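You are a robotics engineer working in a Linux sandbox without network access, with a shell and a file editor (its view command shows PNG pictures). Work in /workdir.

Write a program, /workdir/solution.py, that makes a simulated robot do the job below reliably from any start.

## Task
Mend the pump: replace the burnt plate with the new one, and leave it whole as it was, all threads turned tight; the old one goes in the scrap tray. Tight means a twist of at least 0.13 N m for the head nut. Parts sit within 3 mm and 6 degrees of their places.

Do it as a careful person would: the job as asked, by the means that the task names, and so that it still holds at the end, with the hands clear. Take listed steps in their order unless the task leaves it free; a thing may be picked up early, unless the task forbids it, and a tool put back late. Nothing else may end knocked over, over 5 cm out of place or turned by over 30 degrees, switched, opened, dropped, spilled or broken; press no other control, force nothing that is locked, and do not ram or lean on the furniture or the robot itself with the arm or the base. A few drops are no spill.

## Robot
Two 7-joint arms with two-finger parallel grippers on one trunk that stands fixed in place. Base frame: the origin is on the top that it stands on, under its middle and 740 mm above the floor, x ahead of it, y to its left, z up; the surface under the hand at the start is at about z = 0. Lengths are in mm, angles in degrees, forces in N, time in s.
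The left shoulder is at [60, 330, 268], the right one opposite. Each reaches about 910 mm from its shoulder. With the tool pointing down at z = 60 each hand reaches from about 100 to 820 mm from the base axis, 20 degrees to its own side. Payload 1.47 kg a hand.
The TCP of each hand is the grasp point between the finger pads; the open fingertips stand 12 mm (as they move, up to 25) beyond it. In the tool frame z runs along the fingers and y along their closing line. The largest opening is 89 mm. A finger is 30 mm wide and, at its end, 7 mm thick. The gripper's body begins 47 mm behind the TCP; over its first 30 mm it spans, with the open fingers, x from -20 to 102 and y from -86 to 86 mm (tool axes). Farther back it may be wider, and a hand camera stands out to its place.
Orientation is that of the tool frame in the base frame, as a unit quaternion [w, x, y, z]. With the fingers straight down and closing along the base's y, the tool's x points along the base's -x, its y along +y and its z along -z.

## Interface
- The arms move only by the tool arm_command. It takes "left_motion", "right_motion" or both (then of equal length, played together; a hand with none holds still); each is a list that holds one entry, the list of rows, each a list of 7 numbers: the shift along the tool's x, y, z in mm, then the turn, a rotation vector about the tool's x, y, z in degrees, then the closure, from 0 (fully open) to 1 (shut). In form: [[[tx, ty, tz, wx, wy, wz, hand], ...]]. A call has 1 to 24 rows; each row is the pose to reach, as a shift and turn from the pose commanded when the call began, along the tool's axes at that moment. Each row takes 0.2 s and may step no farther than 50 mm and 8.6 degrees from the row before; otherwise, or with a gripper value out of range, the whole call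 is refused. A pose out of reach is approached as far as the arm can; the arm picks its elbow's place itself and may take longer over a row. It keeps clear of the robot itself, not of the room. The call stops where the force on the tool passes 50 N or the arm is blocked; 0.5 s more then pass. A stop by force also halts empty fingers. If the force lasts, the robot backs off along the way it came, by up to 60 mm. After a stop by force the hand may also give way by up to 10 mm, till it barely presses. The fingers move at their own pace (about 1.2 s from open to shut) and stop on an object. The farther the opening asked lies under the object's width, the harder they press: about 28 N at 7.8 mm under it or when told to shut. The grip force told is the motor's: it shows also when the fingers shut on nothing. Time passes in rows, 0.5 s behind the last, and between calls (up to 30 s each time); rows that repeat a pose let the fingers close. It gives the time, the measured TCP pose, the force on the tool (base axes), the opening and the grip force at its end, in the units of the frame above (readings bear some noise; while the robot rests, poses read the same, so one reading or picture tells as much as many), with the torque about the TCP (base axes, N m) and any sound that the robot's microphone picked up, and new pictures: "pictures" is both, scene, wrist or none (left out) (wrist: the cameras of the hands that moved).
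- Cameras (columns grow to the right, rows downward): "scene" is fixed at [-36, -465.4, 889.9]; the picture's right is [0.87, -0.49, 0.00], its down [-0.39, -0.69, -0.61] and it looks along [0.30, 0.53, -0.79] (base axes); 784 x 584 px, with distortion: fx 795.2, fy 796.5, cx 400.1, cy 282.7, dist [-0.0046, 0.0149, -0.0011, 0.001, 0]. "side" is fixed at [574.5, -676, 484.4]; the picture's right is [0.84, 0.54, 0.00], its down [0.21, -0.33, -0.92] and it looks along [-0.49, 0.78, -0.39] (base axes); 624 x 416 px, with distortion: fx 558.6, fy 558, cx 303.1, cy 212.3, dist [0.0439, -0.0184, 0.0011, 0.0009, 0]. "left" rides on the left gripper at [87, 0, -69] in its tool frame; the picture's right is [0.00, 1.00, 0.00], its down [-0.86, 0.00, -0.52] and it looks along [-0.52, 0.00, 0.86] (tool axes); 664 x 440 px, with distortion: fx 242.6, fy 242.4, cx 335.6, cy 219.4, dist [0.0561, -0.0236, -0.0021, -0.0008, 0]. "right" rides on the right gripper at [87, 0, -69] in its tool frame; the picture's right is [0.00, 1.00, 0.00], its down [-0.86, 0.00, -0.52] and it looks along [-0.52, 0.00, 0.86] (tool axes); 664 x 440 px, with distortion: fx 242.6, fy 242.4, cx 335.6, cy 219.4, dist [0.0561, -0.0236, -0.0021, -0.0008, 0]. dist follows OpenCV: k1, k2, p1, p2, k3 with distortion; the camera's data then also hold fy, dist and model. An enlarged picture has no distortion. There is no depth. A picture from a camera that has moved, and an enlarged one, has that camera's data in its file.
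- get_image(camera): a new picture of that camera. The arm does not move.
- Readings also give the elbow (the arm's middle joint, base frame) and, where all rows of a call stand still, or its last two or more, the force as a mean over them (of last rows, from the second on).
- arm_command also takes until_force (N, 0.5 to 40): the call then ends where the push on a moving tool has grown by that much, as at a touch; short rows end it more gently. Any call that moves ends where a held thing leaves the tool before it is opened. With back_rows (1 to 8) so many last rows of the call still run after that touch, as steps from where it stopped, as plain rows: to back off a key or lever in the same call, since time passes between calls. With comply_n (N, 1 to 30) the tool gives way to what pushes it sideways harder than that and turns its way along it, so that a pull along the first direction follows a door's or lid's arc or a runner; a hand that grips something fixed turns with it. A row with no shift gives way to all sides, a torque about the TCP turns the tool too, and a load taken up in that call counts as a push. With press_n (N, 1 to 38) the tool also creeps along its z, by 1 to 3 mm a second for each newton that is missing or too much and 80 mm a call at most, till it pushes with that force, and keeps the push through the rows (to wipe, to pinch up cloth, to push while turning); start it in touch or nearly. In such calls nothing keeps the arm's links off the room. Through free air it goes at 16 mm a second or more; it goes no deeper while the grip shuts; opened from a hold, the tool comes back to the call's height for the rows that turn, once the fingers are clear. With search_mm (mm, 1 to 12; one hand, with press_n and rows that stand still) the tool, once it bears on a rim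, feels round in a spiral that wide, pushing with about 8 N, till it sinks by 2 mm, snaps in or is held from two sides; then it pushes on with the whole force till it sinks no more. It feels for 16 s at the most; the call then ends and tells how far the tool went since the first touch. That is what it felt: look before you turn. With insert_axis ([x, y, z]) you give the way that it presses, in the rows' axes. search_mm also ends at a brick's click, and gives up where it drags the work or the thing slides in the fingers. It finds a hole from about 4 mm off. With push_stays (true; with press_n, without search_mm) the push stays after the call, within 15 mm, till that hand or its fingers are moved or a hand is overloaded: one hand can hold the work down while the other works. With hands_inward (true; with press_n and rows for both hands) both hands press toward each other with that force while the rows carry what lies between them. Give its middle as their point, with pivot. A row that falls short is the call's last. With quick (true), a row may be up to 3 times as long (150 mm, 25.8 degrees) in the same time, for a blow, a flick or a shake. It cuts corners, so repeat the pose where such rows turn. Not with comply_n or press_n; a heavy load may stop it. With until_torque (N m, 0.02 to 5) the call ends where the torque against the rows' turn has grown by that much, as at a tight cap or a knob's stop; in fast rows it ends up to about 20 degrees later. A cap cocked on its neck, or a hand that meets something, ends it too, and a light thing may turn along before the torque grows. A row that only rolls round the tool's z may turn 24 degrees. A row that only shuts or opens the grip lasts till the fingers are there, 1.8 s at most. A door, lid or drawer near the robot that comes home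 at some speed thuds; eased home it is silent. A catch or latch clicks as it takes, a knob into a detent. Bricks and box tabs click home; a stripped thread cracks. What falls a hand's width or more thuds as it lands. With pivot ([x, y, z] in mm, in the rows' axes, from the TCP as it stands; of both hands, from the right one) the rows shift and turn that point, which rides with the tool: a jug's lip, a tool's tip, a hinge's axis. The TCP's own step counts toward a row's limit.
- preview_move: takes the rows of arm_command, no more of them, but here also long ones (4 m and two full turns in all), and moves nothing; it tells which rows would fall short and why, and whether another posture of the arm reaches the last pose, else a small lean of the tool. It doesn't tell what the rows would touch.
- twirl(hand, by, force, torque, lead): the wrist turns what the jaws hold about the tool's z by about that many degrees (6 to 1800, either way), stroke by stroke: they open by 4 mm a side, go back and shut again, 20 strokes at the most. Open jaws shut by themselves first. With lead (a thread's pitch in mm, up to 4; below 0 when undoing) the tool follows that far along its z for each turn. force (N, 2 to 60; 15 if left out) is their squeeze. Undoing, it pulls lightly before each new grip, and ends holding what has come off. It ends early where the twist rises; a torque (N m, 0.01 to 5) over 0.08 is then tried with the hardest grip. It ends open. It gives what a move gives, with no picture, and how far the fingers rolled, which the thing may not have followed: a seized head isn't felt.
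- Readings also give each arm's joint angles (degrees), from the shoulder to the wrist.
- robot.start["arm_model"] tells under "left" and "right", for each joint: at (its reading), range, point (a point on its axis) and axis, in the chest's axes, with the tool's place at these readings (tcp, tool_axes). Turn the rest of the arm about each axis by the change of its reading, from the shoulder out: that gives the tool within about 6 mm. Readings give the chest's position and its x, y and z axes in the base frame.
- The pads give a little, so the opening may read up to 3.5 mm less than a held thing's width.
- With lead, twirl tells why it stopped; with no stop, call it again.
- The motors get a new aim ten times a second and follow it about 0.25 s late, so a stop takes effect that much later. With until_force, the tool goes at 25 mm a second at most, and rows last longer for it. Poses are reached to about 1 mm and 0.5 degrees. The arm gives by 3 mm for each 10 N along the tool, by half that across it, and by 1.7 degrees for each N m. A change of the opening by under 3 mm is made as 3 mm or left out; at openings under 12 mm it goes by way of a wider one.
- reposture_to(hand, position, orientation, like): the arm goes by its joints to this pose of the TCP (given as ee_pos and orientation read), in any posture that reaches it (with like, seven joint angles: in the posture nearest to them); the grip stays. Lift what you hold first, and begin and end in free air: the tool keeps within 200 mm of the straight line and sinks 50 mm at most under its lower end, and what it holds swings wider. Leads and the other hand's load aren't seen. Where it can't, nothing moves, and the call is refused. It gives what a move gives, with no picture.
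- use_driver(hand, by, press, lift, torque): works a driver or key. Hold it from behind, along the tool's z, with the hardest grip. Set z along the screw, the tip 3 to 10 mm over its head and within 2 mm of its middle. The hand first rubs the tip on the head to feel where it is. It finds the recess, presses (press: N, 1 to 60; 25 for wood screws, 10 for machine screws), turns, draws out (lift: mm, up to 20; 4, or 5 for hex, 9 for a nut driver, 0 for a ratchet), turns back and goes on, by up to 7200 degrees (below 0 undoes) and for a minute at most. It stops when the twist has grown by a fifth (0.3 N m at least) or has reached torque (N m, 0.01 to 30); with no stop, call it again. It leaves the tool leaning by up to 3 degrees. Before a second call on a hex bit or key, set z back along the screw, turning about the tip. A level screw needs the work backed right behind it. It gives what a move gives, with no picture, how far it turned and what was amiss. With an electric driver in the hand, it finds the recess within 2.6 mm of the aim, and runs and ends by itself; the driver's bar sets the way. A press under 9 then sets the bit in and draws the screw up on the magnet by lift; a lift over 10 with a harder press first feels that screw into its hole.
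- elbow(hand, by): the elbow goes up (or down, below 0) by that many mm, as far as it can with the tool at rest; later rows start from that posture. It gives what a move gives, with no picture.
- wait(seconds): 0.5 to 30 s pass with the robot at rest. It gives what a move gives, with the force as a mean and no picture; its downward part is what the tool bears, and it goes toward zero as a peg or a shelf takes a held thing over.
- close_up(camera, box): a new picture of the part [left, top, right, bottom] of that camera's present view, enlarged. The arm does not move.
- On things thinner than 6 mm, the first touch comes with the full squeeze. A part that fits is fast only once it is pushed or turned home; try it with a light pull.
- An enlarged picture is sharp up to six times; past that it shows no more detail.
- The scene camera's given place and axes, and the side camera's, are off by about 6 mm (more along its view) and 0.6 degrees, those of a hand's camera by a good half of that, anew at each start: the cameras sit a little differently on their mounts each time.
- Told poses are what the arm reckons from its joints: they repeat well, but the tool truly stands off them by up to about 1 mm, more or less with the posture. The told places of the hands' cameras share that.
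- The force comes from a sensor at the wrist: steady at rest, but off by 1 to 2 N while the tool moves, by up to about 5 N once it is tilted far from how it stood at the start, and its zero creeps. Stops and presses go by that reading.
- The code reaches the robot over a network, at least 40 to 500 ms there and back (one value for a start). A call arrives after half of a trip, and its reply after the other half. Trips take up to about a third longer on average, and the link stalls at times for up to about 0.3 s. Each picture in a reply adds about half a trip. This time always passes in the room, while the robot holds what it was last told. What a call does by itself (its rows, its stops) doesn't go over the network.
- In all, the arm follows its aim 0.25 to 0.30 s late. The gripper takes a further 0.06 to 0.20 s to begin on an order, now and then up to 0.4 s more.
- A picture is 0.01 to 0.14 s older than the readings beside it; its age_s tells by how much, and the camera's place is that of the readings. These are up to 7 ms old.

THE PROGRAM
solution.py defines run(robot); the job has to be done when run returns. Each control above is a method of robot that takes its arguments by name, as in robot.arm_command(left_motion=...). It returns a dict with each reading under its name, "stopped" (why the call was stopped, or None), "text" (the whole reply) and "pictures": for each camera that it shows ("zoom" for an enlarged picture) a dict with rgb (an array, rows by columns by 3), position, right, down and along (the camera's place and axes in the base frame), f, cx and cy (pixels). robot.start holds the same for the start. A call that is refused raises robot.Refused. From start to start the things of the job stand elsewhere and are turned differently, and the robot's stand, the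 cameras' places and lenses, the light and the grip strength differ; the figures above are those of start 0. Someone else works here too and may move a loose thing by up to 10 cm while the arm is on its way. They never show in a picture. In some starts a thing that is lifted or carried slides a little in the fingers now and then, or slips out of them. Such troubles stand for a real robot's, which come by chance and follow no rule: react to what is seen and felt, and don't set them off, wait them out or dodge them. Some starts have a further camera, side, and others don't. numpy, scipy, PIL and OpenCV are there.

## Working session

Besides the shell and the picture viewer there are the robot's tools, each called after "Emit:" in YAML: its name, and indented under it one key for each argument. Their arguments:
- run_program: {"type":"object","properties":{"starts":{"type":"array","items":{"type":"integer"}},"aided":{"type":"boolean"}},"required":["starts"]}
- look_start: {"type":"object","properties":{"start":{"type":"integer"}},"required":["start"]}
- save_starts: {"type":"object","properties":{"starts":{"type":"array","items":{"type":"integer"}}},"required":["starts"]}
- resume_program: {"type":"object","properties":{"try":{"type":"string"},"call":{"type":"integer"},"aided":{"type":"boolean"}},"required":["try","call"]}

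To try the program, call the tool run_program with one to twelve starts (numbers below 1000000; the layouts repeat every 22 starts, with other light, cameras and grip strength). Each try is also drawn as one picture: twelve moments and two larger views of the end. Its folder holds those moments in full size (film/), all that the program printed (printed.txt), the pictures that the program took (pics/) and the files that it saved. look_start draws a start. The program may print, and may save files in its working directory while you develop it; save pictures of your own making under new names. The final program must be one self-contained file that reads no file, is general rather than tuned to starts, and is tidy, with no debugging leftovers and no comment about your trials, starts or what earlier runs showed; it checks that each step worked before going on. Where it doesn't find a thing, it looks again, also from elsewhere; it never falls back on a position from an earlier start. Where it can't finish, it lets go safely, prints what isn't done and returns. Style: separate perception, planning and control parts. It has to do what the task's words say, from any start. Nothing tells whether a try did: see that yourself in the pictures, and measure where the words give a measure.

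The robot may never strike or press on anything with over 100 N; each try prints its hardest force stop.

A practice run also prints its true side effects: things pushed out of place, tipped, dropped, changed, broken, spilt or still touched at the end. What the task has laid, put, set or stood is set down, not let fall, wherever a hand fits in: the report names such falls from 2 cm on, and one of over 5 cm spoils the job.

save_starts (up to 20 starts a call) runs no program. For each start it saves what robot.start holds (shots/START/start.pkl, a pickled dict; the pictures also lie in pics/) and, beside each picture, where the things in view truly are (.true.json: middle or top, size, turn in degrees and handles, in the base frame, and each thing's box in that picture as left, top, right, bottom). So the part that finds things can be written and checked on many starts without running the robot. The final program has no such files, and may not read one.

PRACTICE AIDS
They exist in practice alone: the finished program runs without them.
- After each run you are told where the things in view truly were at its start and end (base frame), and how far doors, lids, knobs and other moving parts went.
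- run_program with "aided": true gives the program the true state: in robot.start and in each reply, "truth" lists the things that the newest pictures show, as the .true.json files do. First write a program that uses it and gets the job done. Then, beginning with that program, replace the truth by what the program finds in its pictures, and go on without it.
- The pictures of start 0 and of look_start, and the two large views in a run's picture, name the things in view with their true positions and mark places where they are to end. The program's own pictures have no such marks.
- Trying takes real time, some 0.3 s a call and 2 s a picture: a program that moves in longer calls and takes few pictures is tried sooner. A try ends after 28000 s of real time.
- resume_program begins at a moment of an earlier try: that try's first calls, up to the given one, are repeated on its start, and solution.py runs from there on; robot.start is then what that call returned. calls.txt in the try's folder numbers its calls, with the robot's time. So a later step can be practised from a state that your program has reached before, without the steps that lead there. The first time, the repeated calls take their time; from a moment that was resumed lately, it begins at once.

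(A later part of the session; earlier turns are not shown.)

View /workdir/view/sc0.png

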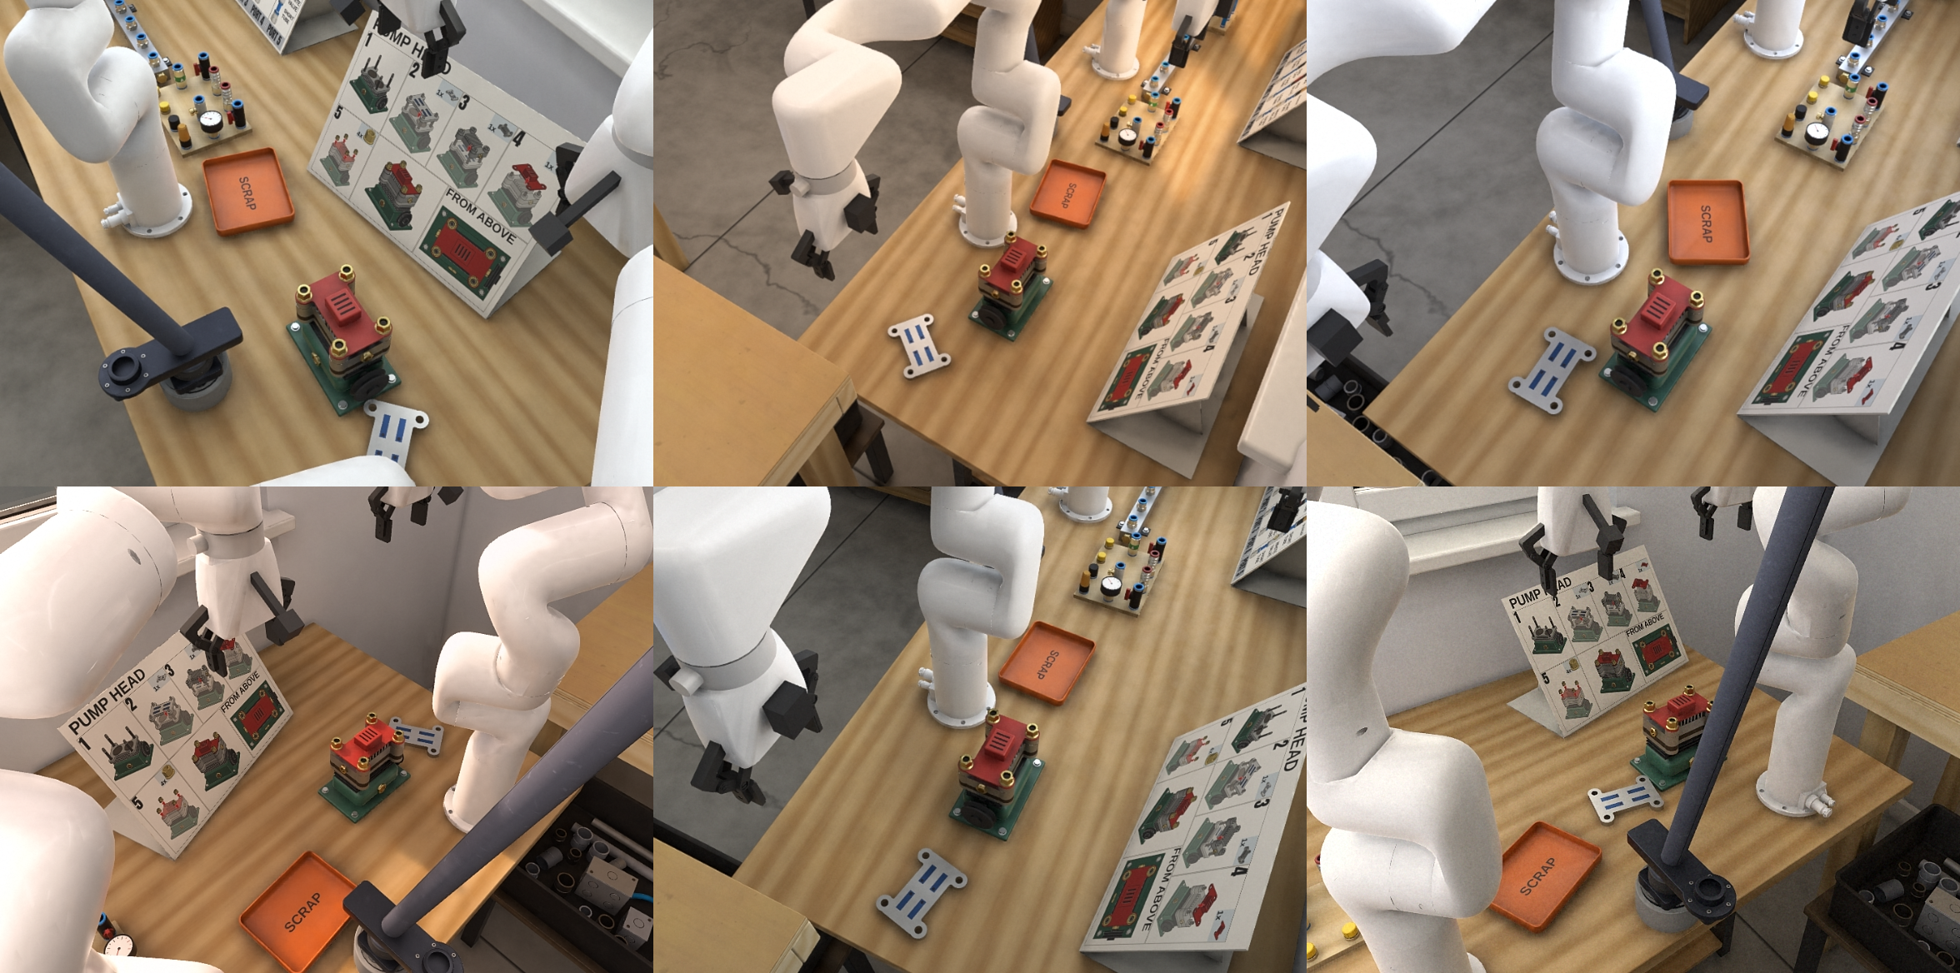

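View /workdir/view/sc1.png

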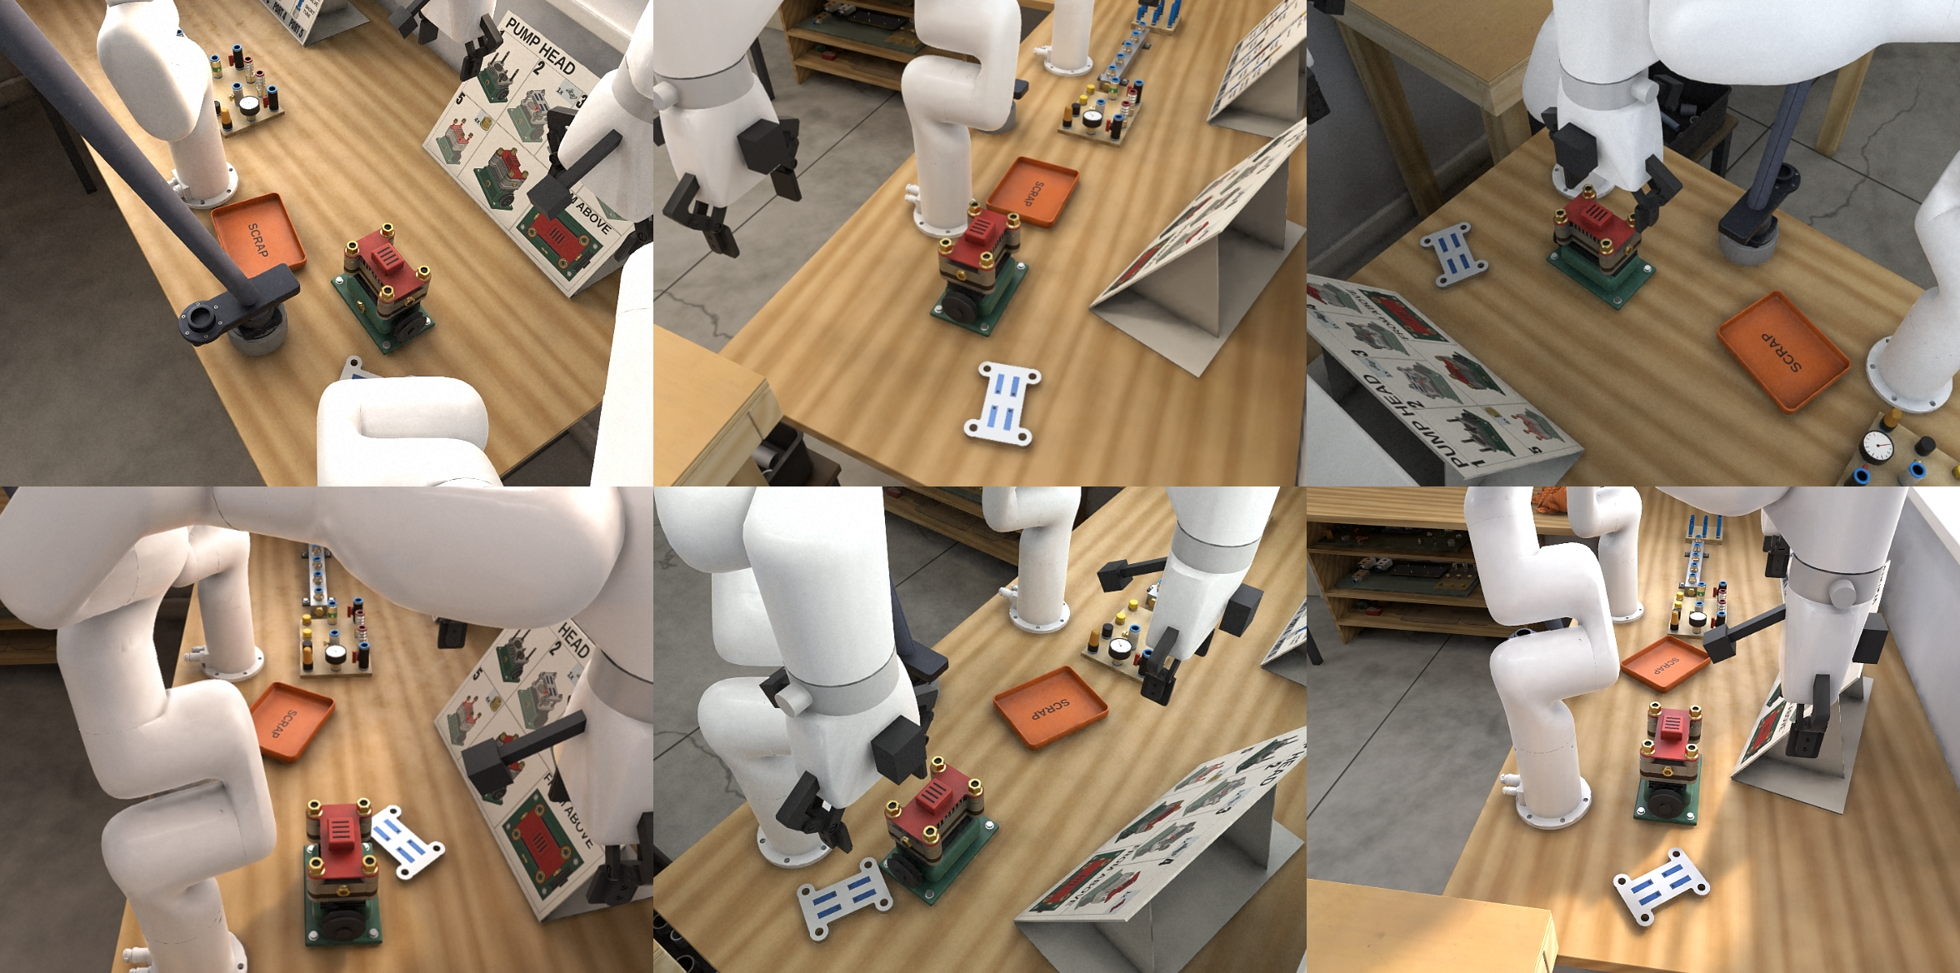

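View /workdir/view/sc2.png

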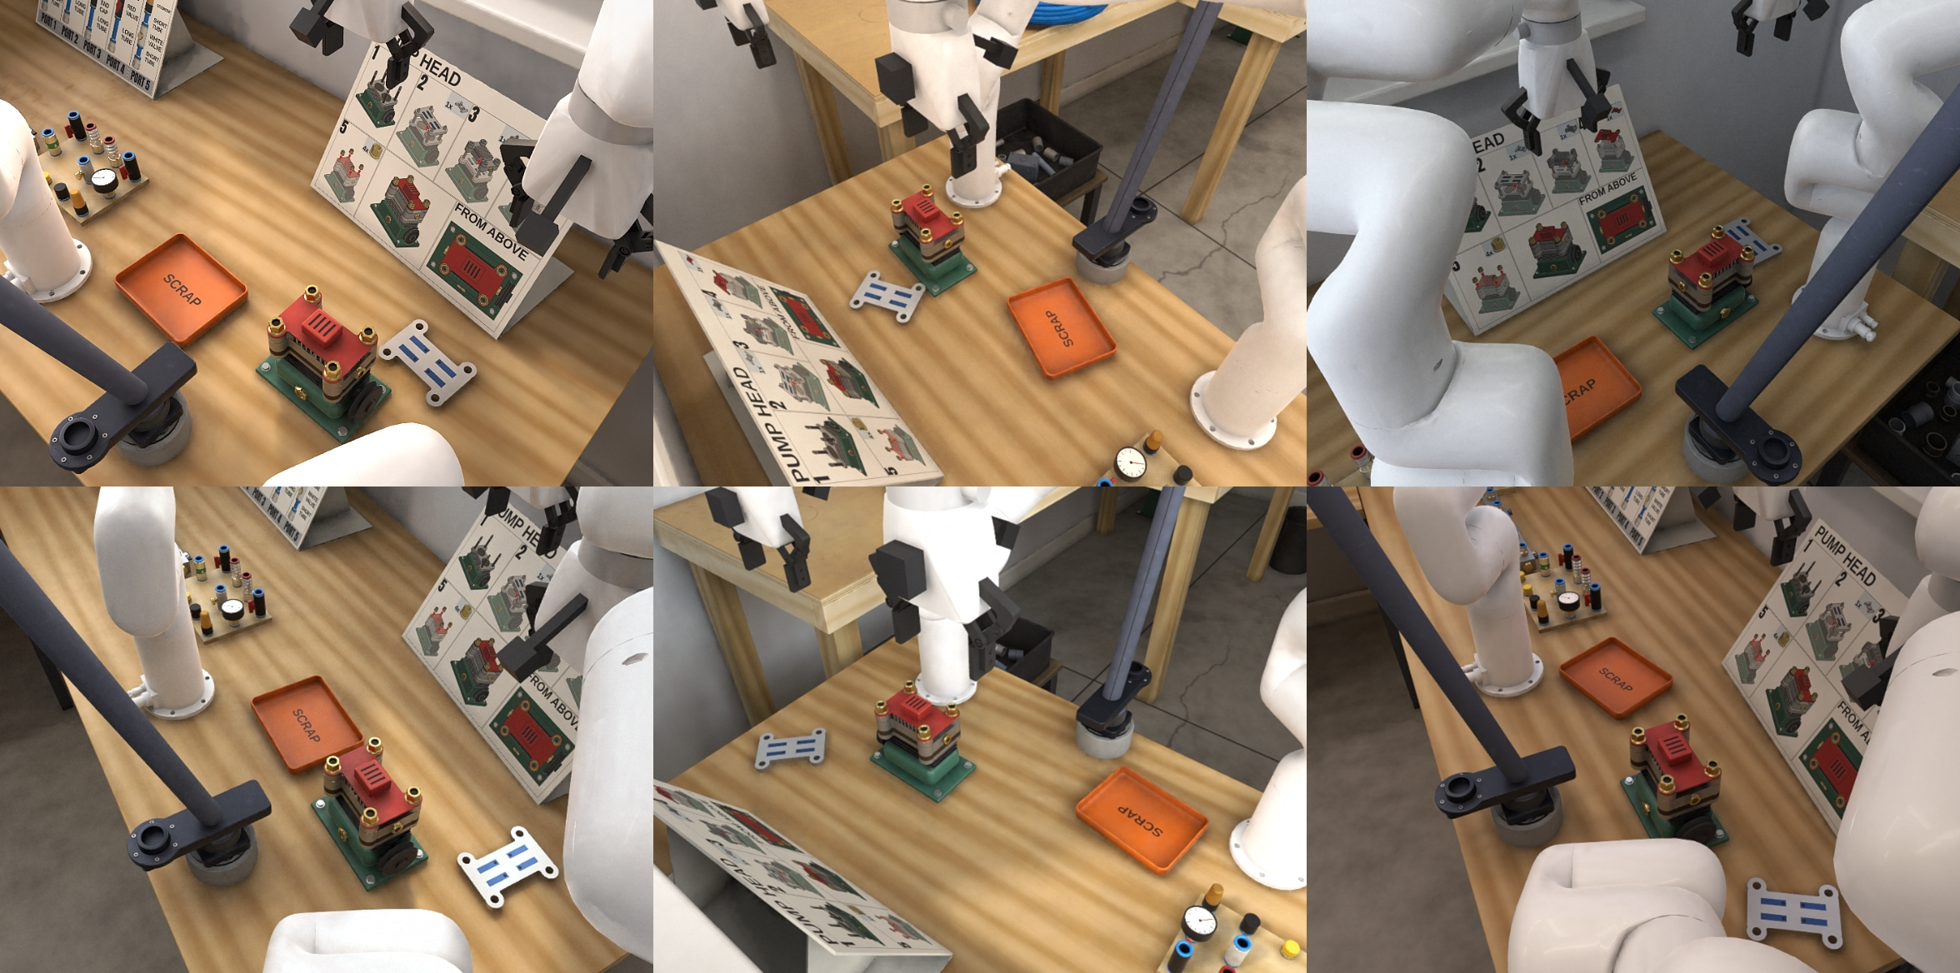

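View /workdir/view/sc3.png

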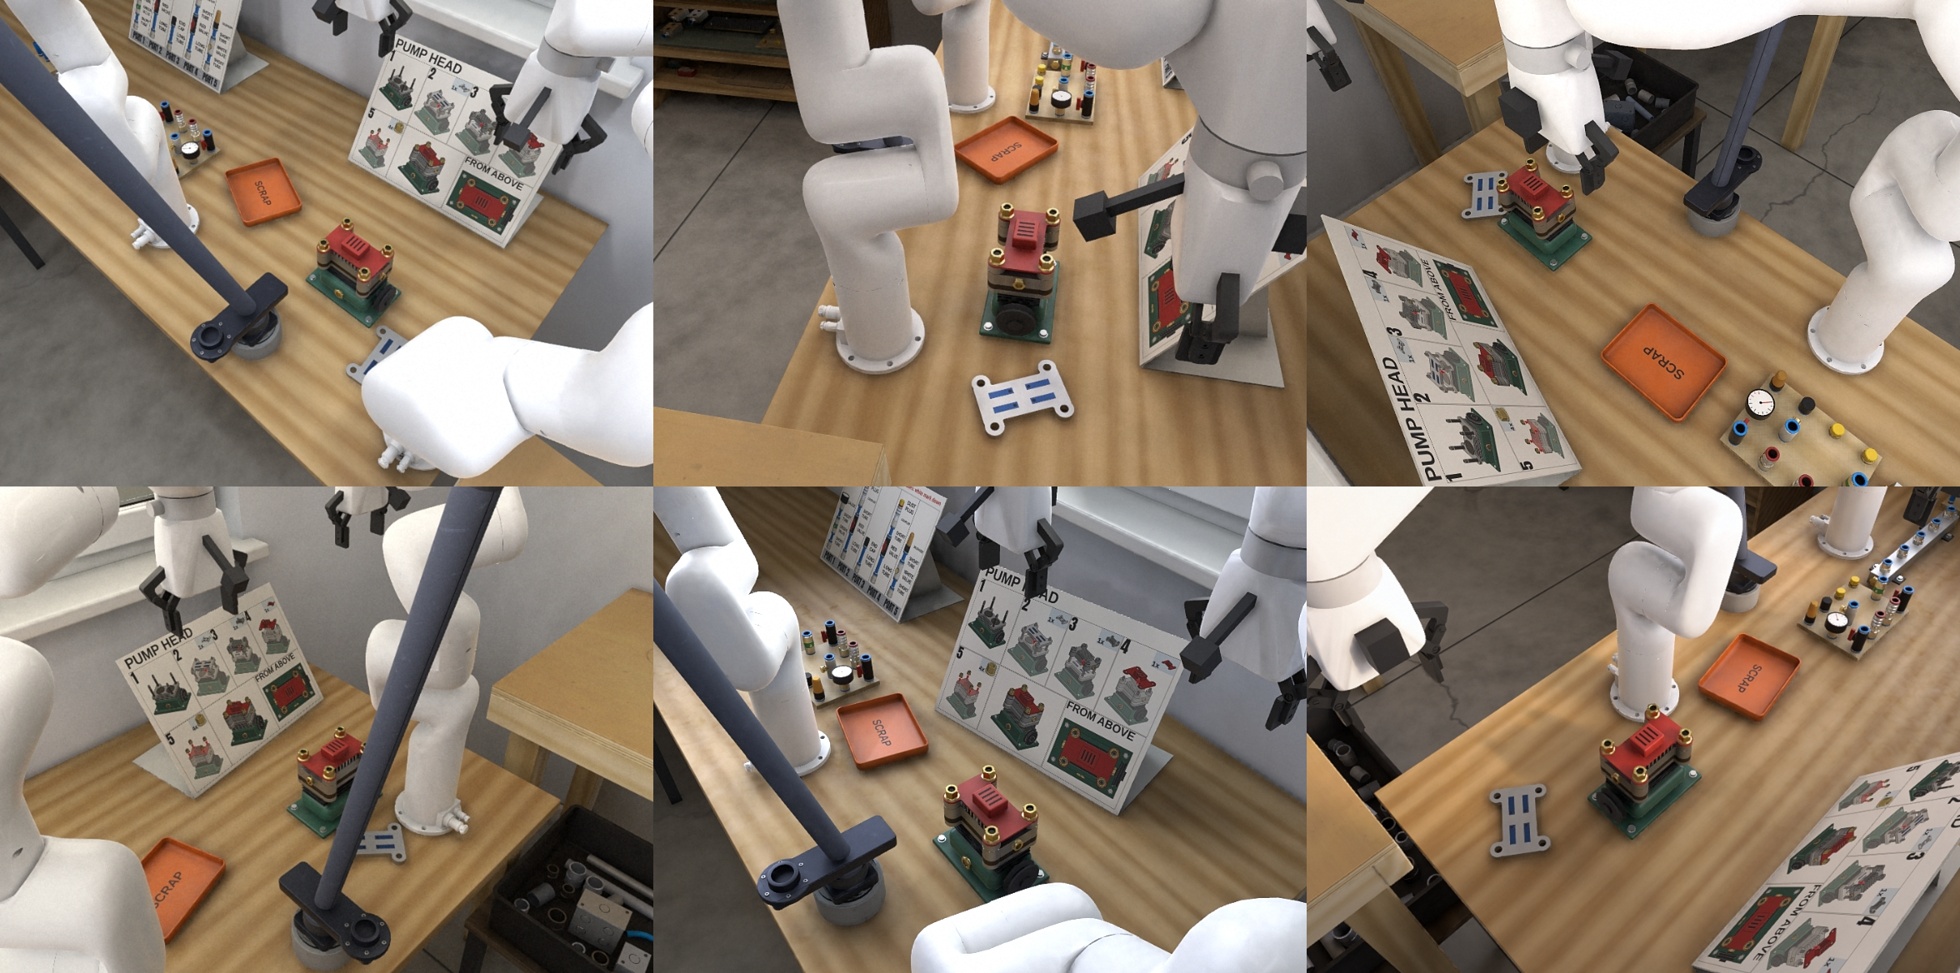

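```bash
cd /workdir; mkdir -p dev; cat > dev/xlib.py <<'E'
import math, pickle, json, time
import numpy as np, cv2
from scipy.spatial.transform import Rotation as Rot
np.set_printoptions(precision=2, suppress=True, linewidth=200)
def quat_R(q): return Rot.from_quat([q[1],q[2],q[3],q[0]]).as_matrix()
def R_quat(R):
    x,y,z,w=Rot.from_matrix(R).as_quat(); return [float(w),float(x),float(y),float(z)]
DOWN=np.diag([-1.,1,-1])
def down(yaw,pitch=0):
    return Rot.from_euler('z',yaw,degrees=True).as_matrix()@DOWN@Rot.from_euler('y',pitch,degrees=True).as_matrix()
class X:
    def __init__(s,robot):
        s.r=robot; s.last=robot.start; s.cl={'left':0.,'right':0.}; s.n=0
    def pose(s,h): return np.array(s.last[h+'_ee_pos']),quat_R(s.last[h+'_orientation'])
    def show(s,h,tag=''):
        r=s.last; p,R=s.pose(h)
        print(tag,'t',r['t'],'p',p,'yaw %.1f'%math.degrees(math.atan2(-R[1,0],-R[0,0])),'F',r[h+'_force'],'T',r[h+'_torque'],'w',r[h+'_width'],'gf',r[h+'_gripper_force'],'J',r[h+'_joint angles'],'stop',r['stopped'])
        extra=[l for l in r['text'].split('\n') if not l.startswith(('t:','left_','right_','chest'))]
        if extra: print('    ',extra)
    def cmd(s,h,rows,**k):
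        s.last=s.r.arm_command(**{h+'_motion':[[[float(v) for v in r] for r in rows]]},**k); s.cl[h]=rows[-1][6]; return s.last
    def move(s,h,p=None,R=None,cl=None,step=40,astep=8,**k):
        for it in range(8):
            p0,R0=s.pose(h)
            p1=p0 if p is None else np.array(p,float); R1=R0 if R is None else R
            p=p1;R=R1
            d=R0.T@(p1-p0); w=Rot.from_matrix(R0.T@R1).as_rotvec(degrees=True)
            n=max(1,math.ceil(np.linalg.norm(d)/step),math.ceil(np.linalg.norm(w)/astep))
            c=s.cl[h] if cl is None else cl
            rows=[list(d*i/n)+list(w*i/n)+[c] for i in range(1,min(n,24)+1)]
            s.cmd(h,rows,**k)
            if n<=24 or s.last['stopped']: break
        s.show(h,'move'); return s.last
    def grip(s,h,w):
        s.cmd(h,[[0]*6+[min(1,max(0,1-w/89.))]]); s.show(h,'grip')
    def pic(s,cam,name,box=None):
        r=s.r.get_image(camera=cam) if box is None else s.r.close_up(camera=cam,box=[int(b) for b in box])
        P=r['pictures'][cam if box is None else 'zoom']
        cv2.imwrite(name+'.png',P['rgb'][...,::-1]); pickle.dump((P,r.get('truth')),open(name+'.pkl','wb'))
        print(name,P['rgb'].shape,P['f'],P['cx'],P['cy'],P['position'])
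        return P
def proj(P,X):
    d=np.atleast_2d(X)-P['position']; z=d@P['along']; x=d@P['right']/z; y=d@P['down']/z
    k=P.get('dist',[0]*5); r2=x*x+y*y; g=1+k[0]*r2+k[1]*r2*r2
    xd=x*g+2*k[2]*x*y+k[3]*(r2+2*x*x); yd=y*g+k[2]*(r2+2*y*y)+2*k[3]*x*y
    return np.c_[xd*P['f']+P['cx'],yd*P.get('fy',P['f'])+P['cy']]
def boxof(P,c,half):
    c=np.array(c,float); pts=[c+np.array([a,b,d])*half for a in(-1,1) for b in(-1,1) for d in(-1,1)]
    u=proj(P,pts); H,W=P['rgb'].shape[:2]
    return [max(0,u[:,0].min()),max(0,u[:,1].min()),min(W,u[:,0].max()),min(H,u[:,1].max())]
E
cat > dev/e1.py <<'E'
def run(robot):
    x=X(robot)
    print(robot.start.keys()); print(robot.start.get('truth'))
    print([m for m in dir(robot) if not m.startswith('_')])
    x.pic('scene','a_leaf1',[380,30,560,200])
    x.pic('scene','a_leaf2',[520,110,700,290])
    x.pic('scene','a_leaf3',[370,140,530,290])
    x.pic('scene','a_leaf4',[480,215,640,380])
    x.pic('scene','a_pump',[330,300,500,510])
    x.pic('side','a_pump_side',[240,215,380,370])
    x.pic('side','a_plate_side',[180,335,300,415])
    x.move('left',[380,330,400])
    x.move('right',[300,-200,330])
    x.move('right',[230,-70,250])
    P=x.pic('right','b_top')
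    x.pic('right','b_top_z',boxof(P,[200,-70,120],np.array([55,75,20])))
    x.move('right',[300,-70,330],down(0,-31))
    P=x.pic('right','c_top')
    x.move('right',[300,-70,330],down(0,31))
    P=x.pic('right','d_top')
    x.move('right',[300,-200,330],down(0))
    x.move('right',[260,-240,200],down(0))
    P=x.pic('right','e_pl')
    x.pic('right','e_pl_z',boxof(P,[184,-221,10],np.array([80,80,5])))
E
cat dev/xlib.py dev/e1.py > solution.py
```

```text
(no output)
```

Emit:
run_program:
  starts: [0]
  aided: true

```text
start 0: the program ran to its end; ended at 16 s after 20 calls; force stops 0; side effects: none; picture: runs/003_start0/film.png
truly, at the start (base frame, mm): new plate middle [184.0, -221.0, 5.0], turned -135.0 degrees; finned cylinder head middle [200.0, -70.0, 106.0], turned -90.0 degrees; red air shroud middle [200.0, -70.0, 133.0], turned -90.0 degrees; head nut middle [167.0, -23.0, 133.0], turned -90.0 degrees; head nut middle [233.0, -23.0, 133.0], turned -90.0 degrees; head nut middle [167.0, -117.0, 133.0], turned -90.0 degrees; head nut middle [233.0, -117.0, 133.0], turned -90.0 degrees; burnt plate middle [200.0, -70.0, 85.0], turned -90.0 degrees; scrap top [213.0, 283.0, 4.0], turned -104.0 degrees; pump leaflet middle [468.0, 98.0, 133.0], turned -78.0 degrees
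truly, at the end (base frame, mm): new plate middle [184.0, -221.0, 5.0], turned -135.0 degrees; finned cylinder head middle [200.0, -70.0, 106.0], turned -90.0 degrees; red air shroud middle [200.0, -70.0, 133.0], turned -90.0 degrees; head nut middle [167.0, -23.0, 133.0], turned -90.0 degrees; head nut middle [233.0, -23.0, 133.0], turned -90.0 degrees; head nut middle [167.0, -117.0, 133.0], turned -90.0 degrees; head nut middle [233.0, -117.0, 133.0], turned -90.0 degrees; burnt plate middle [200.0, -70.0, 85.0], turned -90.0 degrees; scrap top [213.0, 283.0, 4.0], turned -104.0 degrees; red-handled valve middle [266.0, 439.0, 38.0], turned -90.0 degrees; pump leaflet middle [468.0, 98.0, 133.0], turned -78.0 degrees; push-in gauge middle [217.0, 439.0, 32.0], turned -90.0 degrees; push-in coupler middle [272.0, 493.0, 40.0], turned -90.0 degrees; scrap tray middle [213.0, 283.0, 11.0], turned -104.0 degrees; white flow valve middle [211.0, 493.0, 35.0], turned -90.0 degrees; push-in coupler middle [272.0, 547.0, 40.0], turned -90.0 degrees
.0, 'tilt': 0, 'foot_top_z': [0.0, 265.0]}]
['Refused', 'start']
a_leaf1 (585, 784, 3) 2741.6 151.2 869.0 [ -36.  -465.4  889.9]
a_leaf2 (585, 784, 3) 2587.0 -290.4 560.4 [ -36.  -465.4  889.9]
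a_leaf3 (585, 784, 3) 3106.5 197.1 556.3 [ -36.  -465.4  889.9]
a_leaf4 (585, 784, 3) 2822.3 -175.4 239.7 [ -36.  -465.4  889.9]
a_pump (585, 784, 3) 2214.6 350.6 -48.1 [ -36.  -465.4  889.9]
a_pump_side (414, 624, 3) 1496.2 293.6 -7.3 [ 574.5 -676.   484.4]
a_plate_side (414, 624, 3) 2912.7 639.7 -637.5 [ 574.5 -676.   484.4]
move t 4.4 p [379.5 330.6 399.6] yaw -0.0 F [0.0, 0.2, 0.0] T [-0.02, 0.0, 0.0] w 88.8 gf 0.0 J [33.3, -32.0, -22.3, 115.2, -11.5, 94.7, -166.9] stop None
     ["left joints allow a turn about the tool's z of: [80.0, -360.0]"]
move t 5.7 p [ 300.  -200.1  330. ] yaw 0.0 F [0.0, -0.3, -0.1] T [0.04, -0.01, 0.02] w 88.8 gf 0.0 J [72.9, -48.6, -27.8, 133.7, -20.6, 91.2, -126.7] stop None
     ["right joints allow a turn about the tool's z of: [360.0, -120.0]"]
move t 7.6 p [229.4 -69.1 250.6] yaw -0.0 F [-0.1, 0.0, 0.0] T [0.0, -0.01, 0.03] w 88.8 gf 0.0 J [81.6, -34.8, -20.3, 142.4, -12.2, 71.2, -111.4] stop None
     ["right joints allow a turn about the tool's z of: [350.0, -120.0]"]
b_top (440, 664, 3) 242.6 335.6 219.4 [142.1 -68.8 320.3]
b_top_z (441, 664, 3) 679.3 338.5 418.9 [142.2 -69.  320.3]
move t 9.8 p [300.5 -71.  330.7] yaw -0.2 F [0.2, -0.2, 0.0] T [0.0, 0.01, 0.03] w 88.8 gf 0.1 J [74.6, -39.3, -8.3, 140.7, -36.3, 69.1, -101.8] stop None
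     ["right joints allow a turn about the tool's z of: [350.0, -80.0]"]
c_top (440, 664, 3) 242.6 335.6 219.4 [189.3 -70.5 345.1]
move t 12.4 p [299.8 -69.8 329.5] yaw 0.1 F [-0.5, 0.0, 0.2] T [0.0, -0.08, 0.01] w 88.8 gf 0.1 J [80.5, -6.5, -43.1, 106.1, 14.4, 102.9, -141.3] stop None
     ["right joints allow a turn about the tool's z of: [310.0, -30.0]"]
d_top (440, 664, 3) 242.6 335.6 219.4 [260.  -69.5 434.5]
move t 14.3 p [ 299.8 -199.9  329.5] yaw -0.2 F [-0.1, 0.0, -0.2] T [0.0, -0.01, 0.01] w 88.8 gf 0.0 J [69.8, -47.2, -26.4, 133.7, -18.7, 90.4, -128.7] stop None
     ["right joints allow a turn about the tool's z of: [360.0, -120.0]"]
move t 15.9 p [ 259.9 -240.9  200.1] yaw 0.3 F [-0.2, -0.1, -0.1] T [0.0, -0.03, 0.02] w 88.8 gf 0.0 J [61.6, -62.4, -30.4, 160.9, -27.4, 79.5, -128.4] stop None
     ["right joints allow a turn about the tool's z of: [350.0, -90.0]"]
e_pl (440, 664, 3) 242.6 335.6 219.4 [ 172.3 -240.6  270.1]
e_pl_z (441, 664, 3) 652.6 257.4 570.7 [ 172.4 -240.5  270.4]
```

```bash
cd /workdir; ls -R runs/003_start0 | head -80; head -c 1500 runs/003_start0/printed.txt; cat runs/003_start0/calls.txt | cut -c1-200; cat > tools/mont.py <<'E'
import sys
from PIL import Image, ImageDraw
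out,cols,w=sys.argv[1],int(sys.argv[2]),int(sys.argv[3]); fs=sys.argv[4:]
ims=[Image.open(f).convert('RGB') for f in fs]
ims=[i.resize((w,int(i.height*w/i.width)),Image.LANCZOS) for i in ims]
h=max(i.height for i in ims); rows=(len(ims)+cols-1)//cols
W=Image.new('RGB',(w*cols,h*rows))
for j,i in enumerate(ims):
    ImageDraw.Draw(i).text((3,3),'/'.join(fs[j].split('/')[-3:]),fill=(0,255,0))
    W.paste(i,((j%cols)*w,(j//cols)*h))
W.save(out)
E
```

```text
runs/003_start0:
a_leaf1.pkl
a_leaf1.png
a_leaf2.pkl
a_leaf2.png
a_leaf3.pkl
a_leaf3.png
a_leaf4.pkl
a_leaf4.png
a_plate_side.pkl
a_plate_side.png
a_pump.pkl
a_pump.png
a_pump_side.pkl
a_pump_side.png
b_top.pkl
b_top.png
b_top_z.pkl
b_top_z.png
c_top.pkl
c_top.png
calls.txt
d_top.pkl
d_top.png
e_pl.pkl
e_pl.png
e_pl_z.pkl
e_pl_z.png
film
film.png
pics
printed.txt
solution.py

runs/003_start0/film:
00_0s.png
01_0s.png
02_6s.png
03_6s.png
04_6s.png
05_6s.png
06_12s.png
07_12s.png
08_12s.png
09_12s.png
10_16s.png
11_16s.png

runs/003_start0/pics:
000_left.json
000_left.png
000_right.json
000_right.png
000_scene.json
000_scene.png
000_side.json
000_side.png
001_zoom.json
001_zoom.png
002_zoom.json
002_zoom.png
003_zoom.json
003_zoom.png
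004_zoom.json
004_zoom.png
005_zoom.json
005_zoom.png
006_zoom.json
006_zoom.png
007_zoom.json
007_zoom.png
012_right.json
012_right.png
013_zoom.json
013_zoom.png
015_right.json
015_right.png
018_right.json
018_right.png
021_right.json
dict_keys(['stopped', 'text', 't', 'left_ee_pos', 'left_orientation', 'left_force', 'left_torque', 'left_width', 'left_gripper_force', 'left_joint angles', 'left_elbow', 'right_ee_pos', 'right_orientation', 'right_force', 'right_torque', 'right_width', 'right_gripper_force', 'right_joint angles', 'right_elbow', 'chest position', 'chest axes', 'truth', 'pictures', 'arm_model'])
[{'name': 'new plate', 'centre': [184.0, -221.0, 5.0], 'size': [119.0, 91.0, 10.0], 'yaw': -135.0, 'tilt': 0, 'foot_top_z': [0.0, 10.0]}, {'name': 'finned cylinder head', 'centre': [200.0, -70.0, 106.0], 'size': [130.0, 91.0, 32.0], 'yaw': -90.0, 'tilt': 0, 'foot_top_z': [90.0, 122.0]}, {'name': 'red air shroud', 'centre': [200.0, -70.0, 133.0], 'size': [119.0, 91.0, 22.0], 'yaw': -90.0, 'tilt': 0, 'foot_top_z': [122.0, 144.0]}, {'name': 'head nut', 'centre': [167.0, -23.0, 133.0], 'size': [21.0, 21.0, 15.0], 'yaw': -90.0, 'tilt': 0, 'foot_top_z': [125.0, 140.0]}, {'name': 'head nut', 'centre': [233.0, -23.0, 133.0], 'size': [21.0, 21.0, 15.0], 'yaw': -90.0, 'tilt': 0, 'foot_top_z': [125.0, 140.0]}, {'name': 'head nut', 'centre': [167.0, -117.0, 133.0], 'size': [21.0, 21.0, 15.0], 'yaw': -90.0, 'tilt': 0, 'foot_top_z': [125.0, 140.0]}, {'name': 'head nut', 'centre': [233.0, -117.0, 133.0], 'size': [21.0, 21.0, 15.0], 'yaw': -90.0, 'tilt': 0, 'foot_top_z': [125.0, 140.0]}, {'name': 'burnt plate', 'centre': [200.0, -70.0, 85.0], 'size': [119.0, 91.0, 10.0], 'yaw': -90.0, 'tilt': 0, 'foot_top_z': [80.0, 901 0.1 s close_up
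2 0.5 s close_up
3 0.9 s close_up
4 1.2 s close_up
5 1.5 s close_up
6 1.8 s close_up
7 2.1 s close_up
8 4.4 s arm_command
9 5.7 s arm_command
10 7.6 s arm_command
11 7.8 s get_image
12 8.1 s close_up
13 9.8 s arm_command
14 10.0 s get_image
15 12.4 s arm_command
16 12.7 s get_image
17 14.3 s arm_command
18 15.9 s arm_command
19 16.0 s get_image
20 16.3 s close_up
```

```bash
cd /workdir; R=runs/003_start0; python3 tools/mont.py view/a.png 2 784 $R/a_leaf?.png; python3 tools/mont.py view/b.png 3 660 $R/a_p*.png $R/b_top*.png $R/e_pl_z.png $R/c_top.png $R/d_top.png $R/e_pl.png
```

```text
(no output)
```

View /workdir/view/a.png

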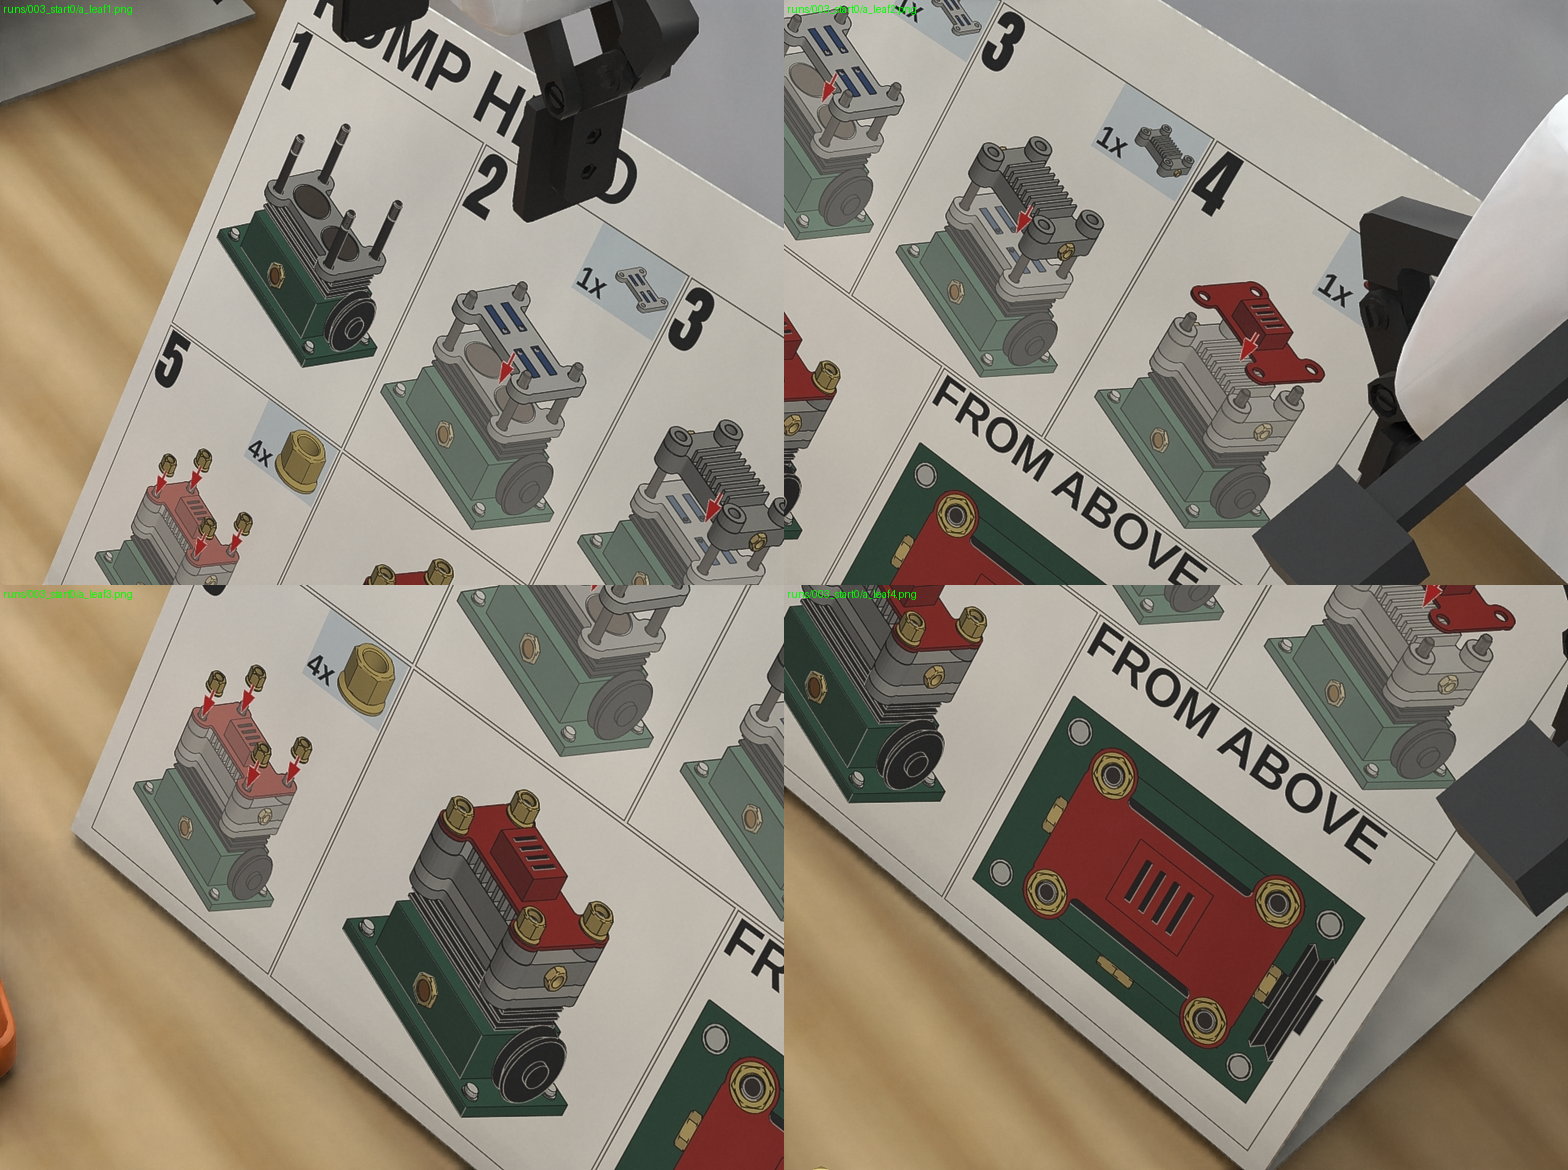

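View /workdir/view/b.png

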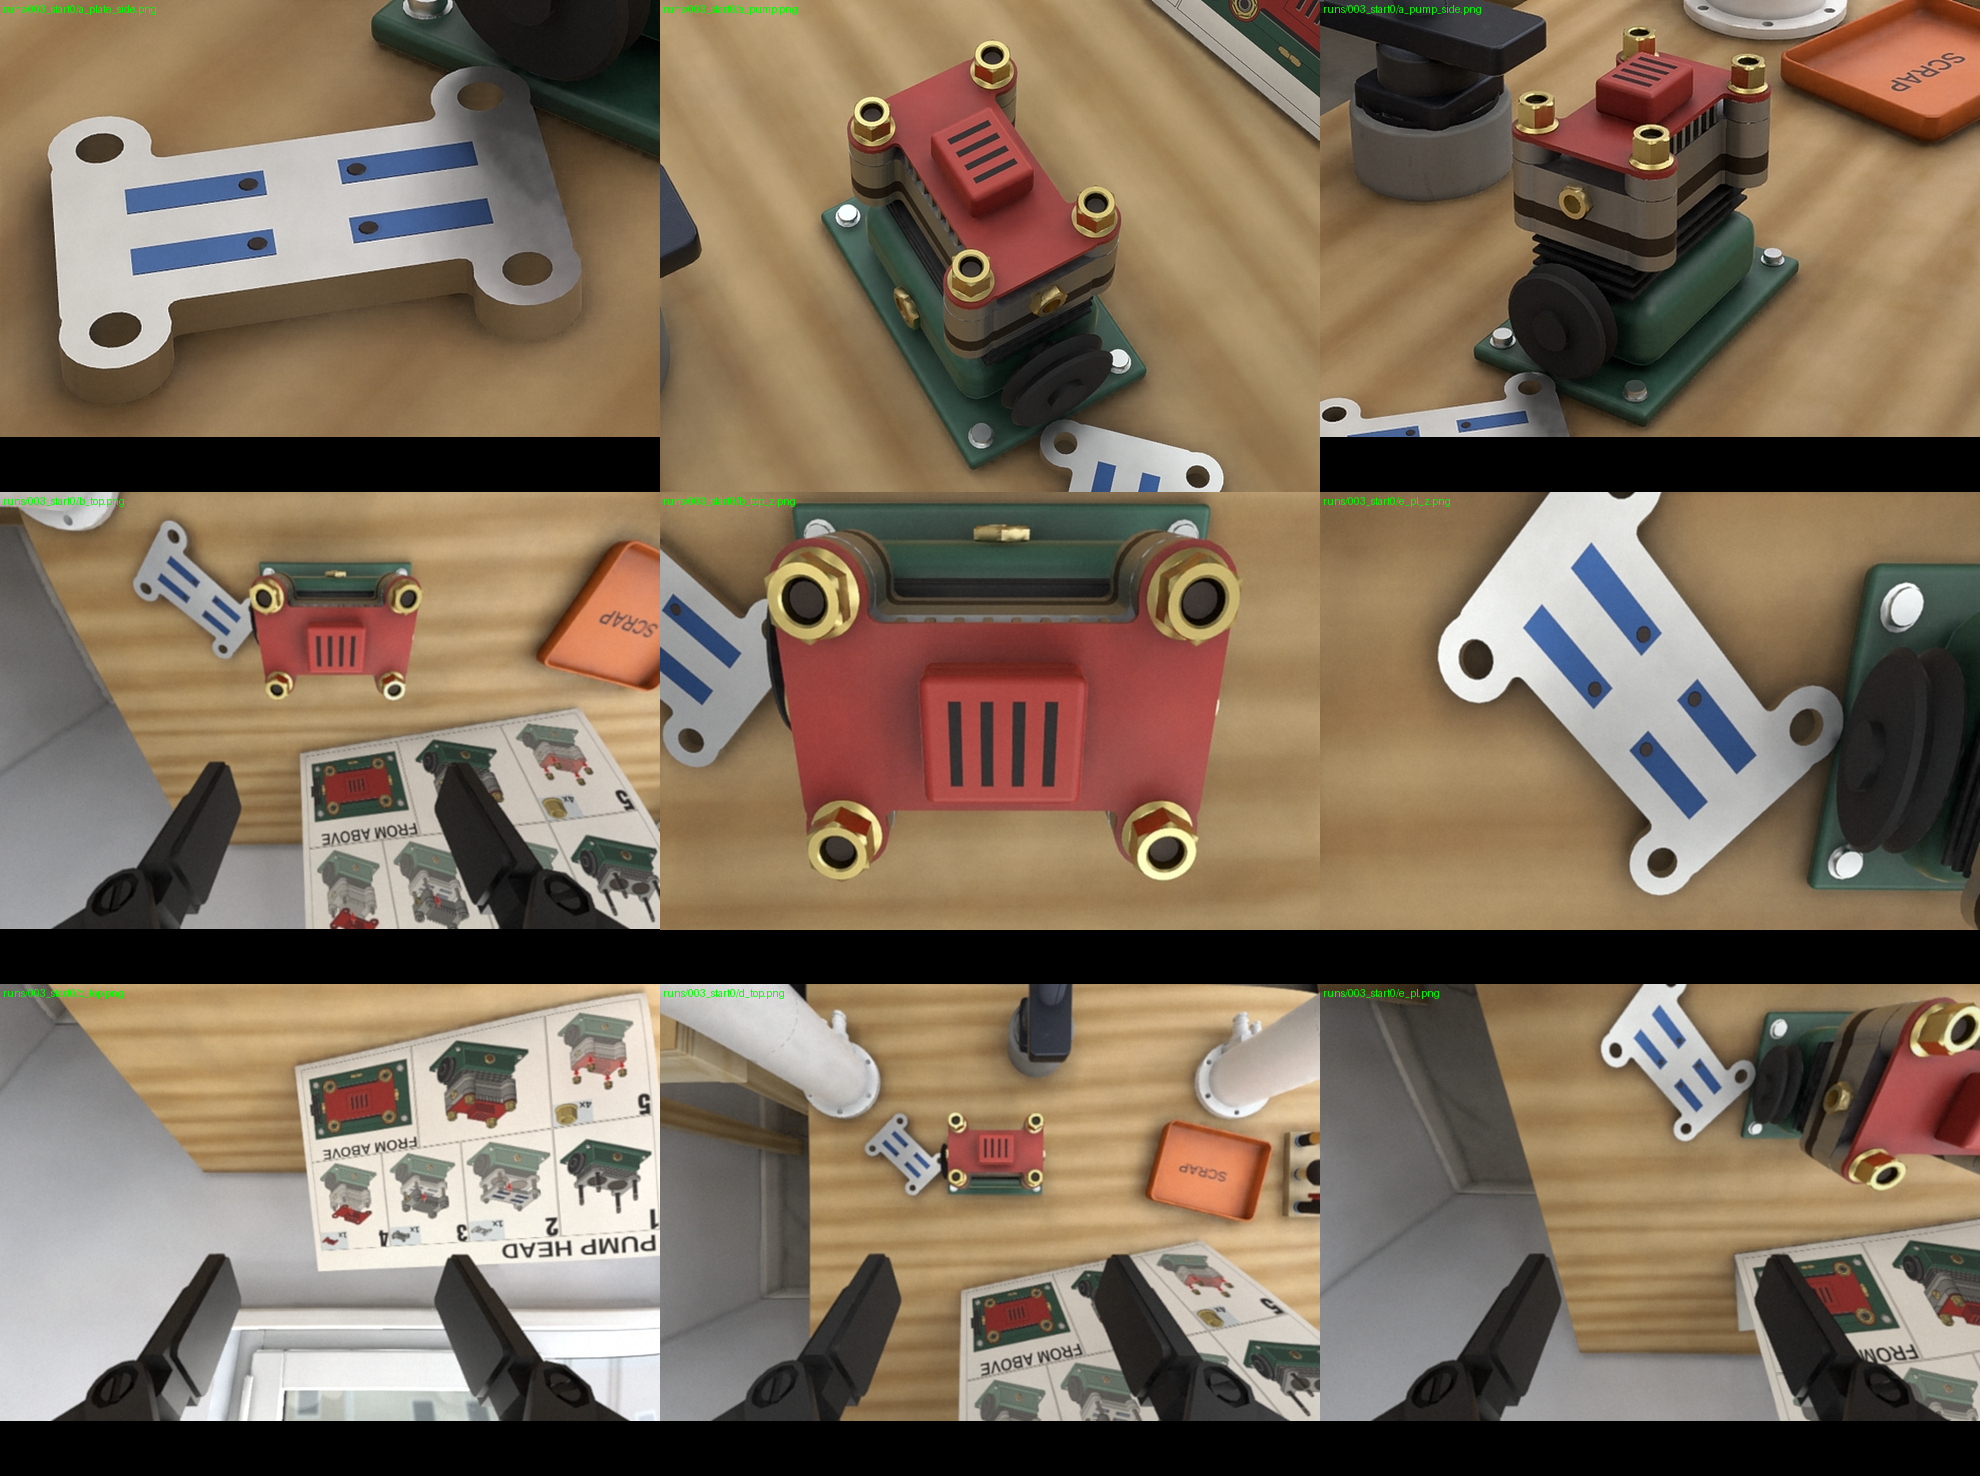

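```bash
cd /workdir; cat > dev/e2.py <<'E'
def nuts(x):
    return [(t['centre'],t['yaw'],t['tilt']) for t in x.r.get_image(camera='scene')['truth'] if t['name']=='head nut']
def run(robot):
    x=X(robot); h='right'
    x.move('left',[380,330,400])
    x.move(h,[330,-260,100])
    for w in (89,70,55,40,25,16,5):
        x.grip(h,w); x.move(h,[330,-260,30]); x.move(h,[330,-260,0],step=2,until_force=4); 
        x.last=robot.wait(seconds=0.5); x.show(h,'   touch %d'%w)
        x.move(h,[330,-260,40])
    x.grip(h,30)
    x.move(h,[330,-260,220]); x.move(h,[233,-117,200])
    x.move(h,[233,-117,154],step=5,until_force=5)
    P=x.pic(h,'a'); x.pic(h,'a_z',boxof(P,[233,-117,135],np.array([30,30,20])))
    x.pic('side','a_side',[260,215,380,300])
    x.grip(h,10)
    x.pic(h,'b_z',boxof(P,[233,-117,135],np.array([30,30,20])))
    x.pic('side','b_side',[260,215,380,300])
    for i in range(4):
        x.last=robot.twirl(hand=h,by=-360,force=25,torque=0.6,lead=-1.5); x.show(h,'twirl')
        print(nuts(x))
        x.pic('side','c_side%d'%i,[260,215,380,300])
E
cat dev/xlib.py dev/e2.py > solution.py
```

```text
(no output)
```

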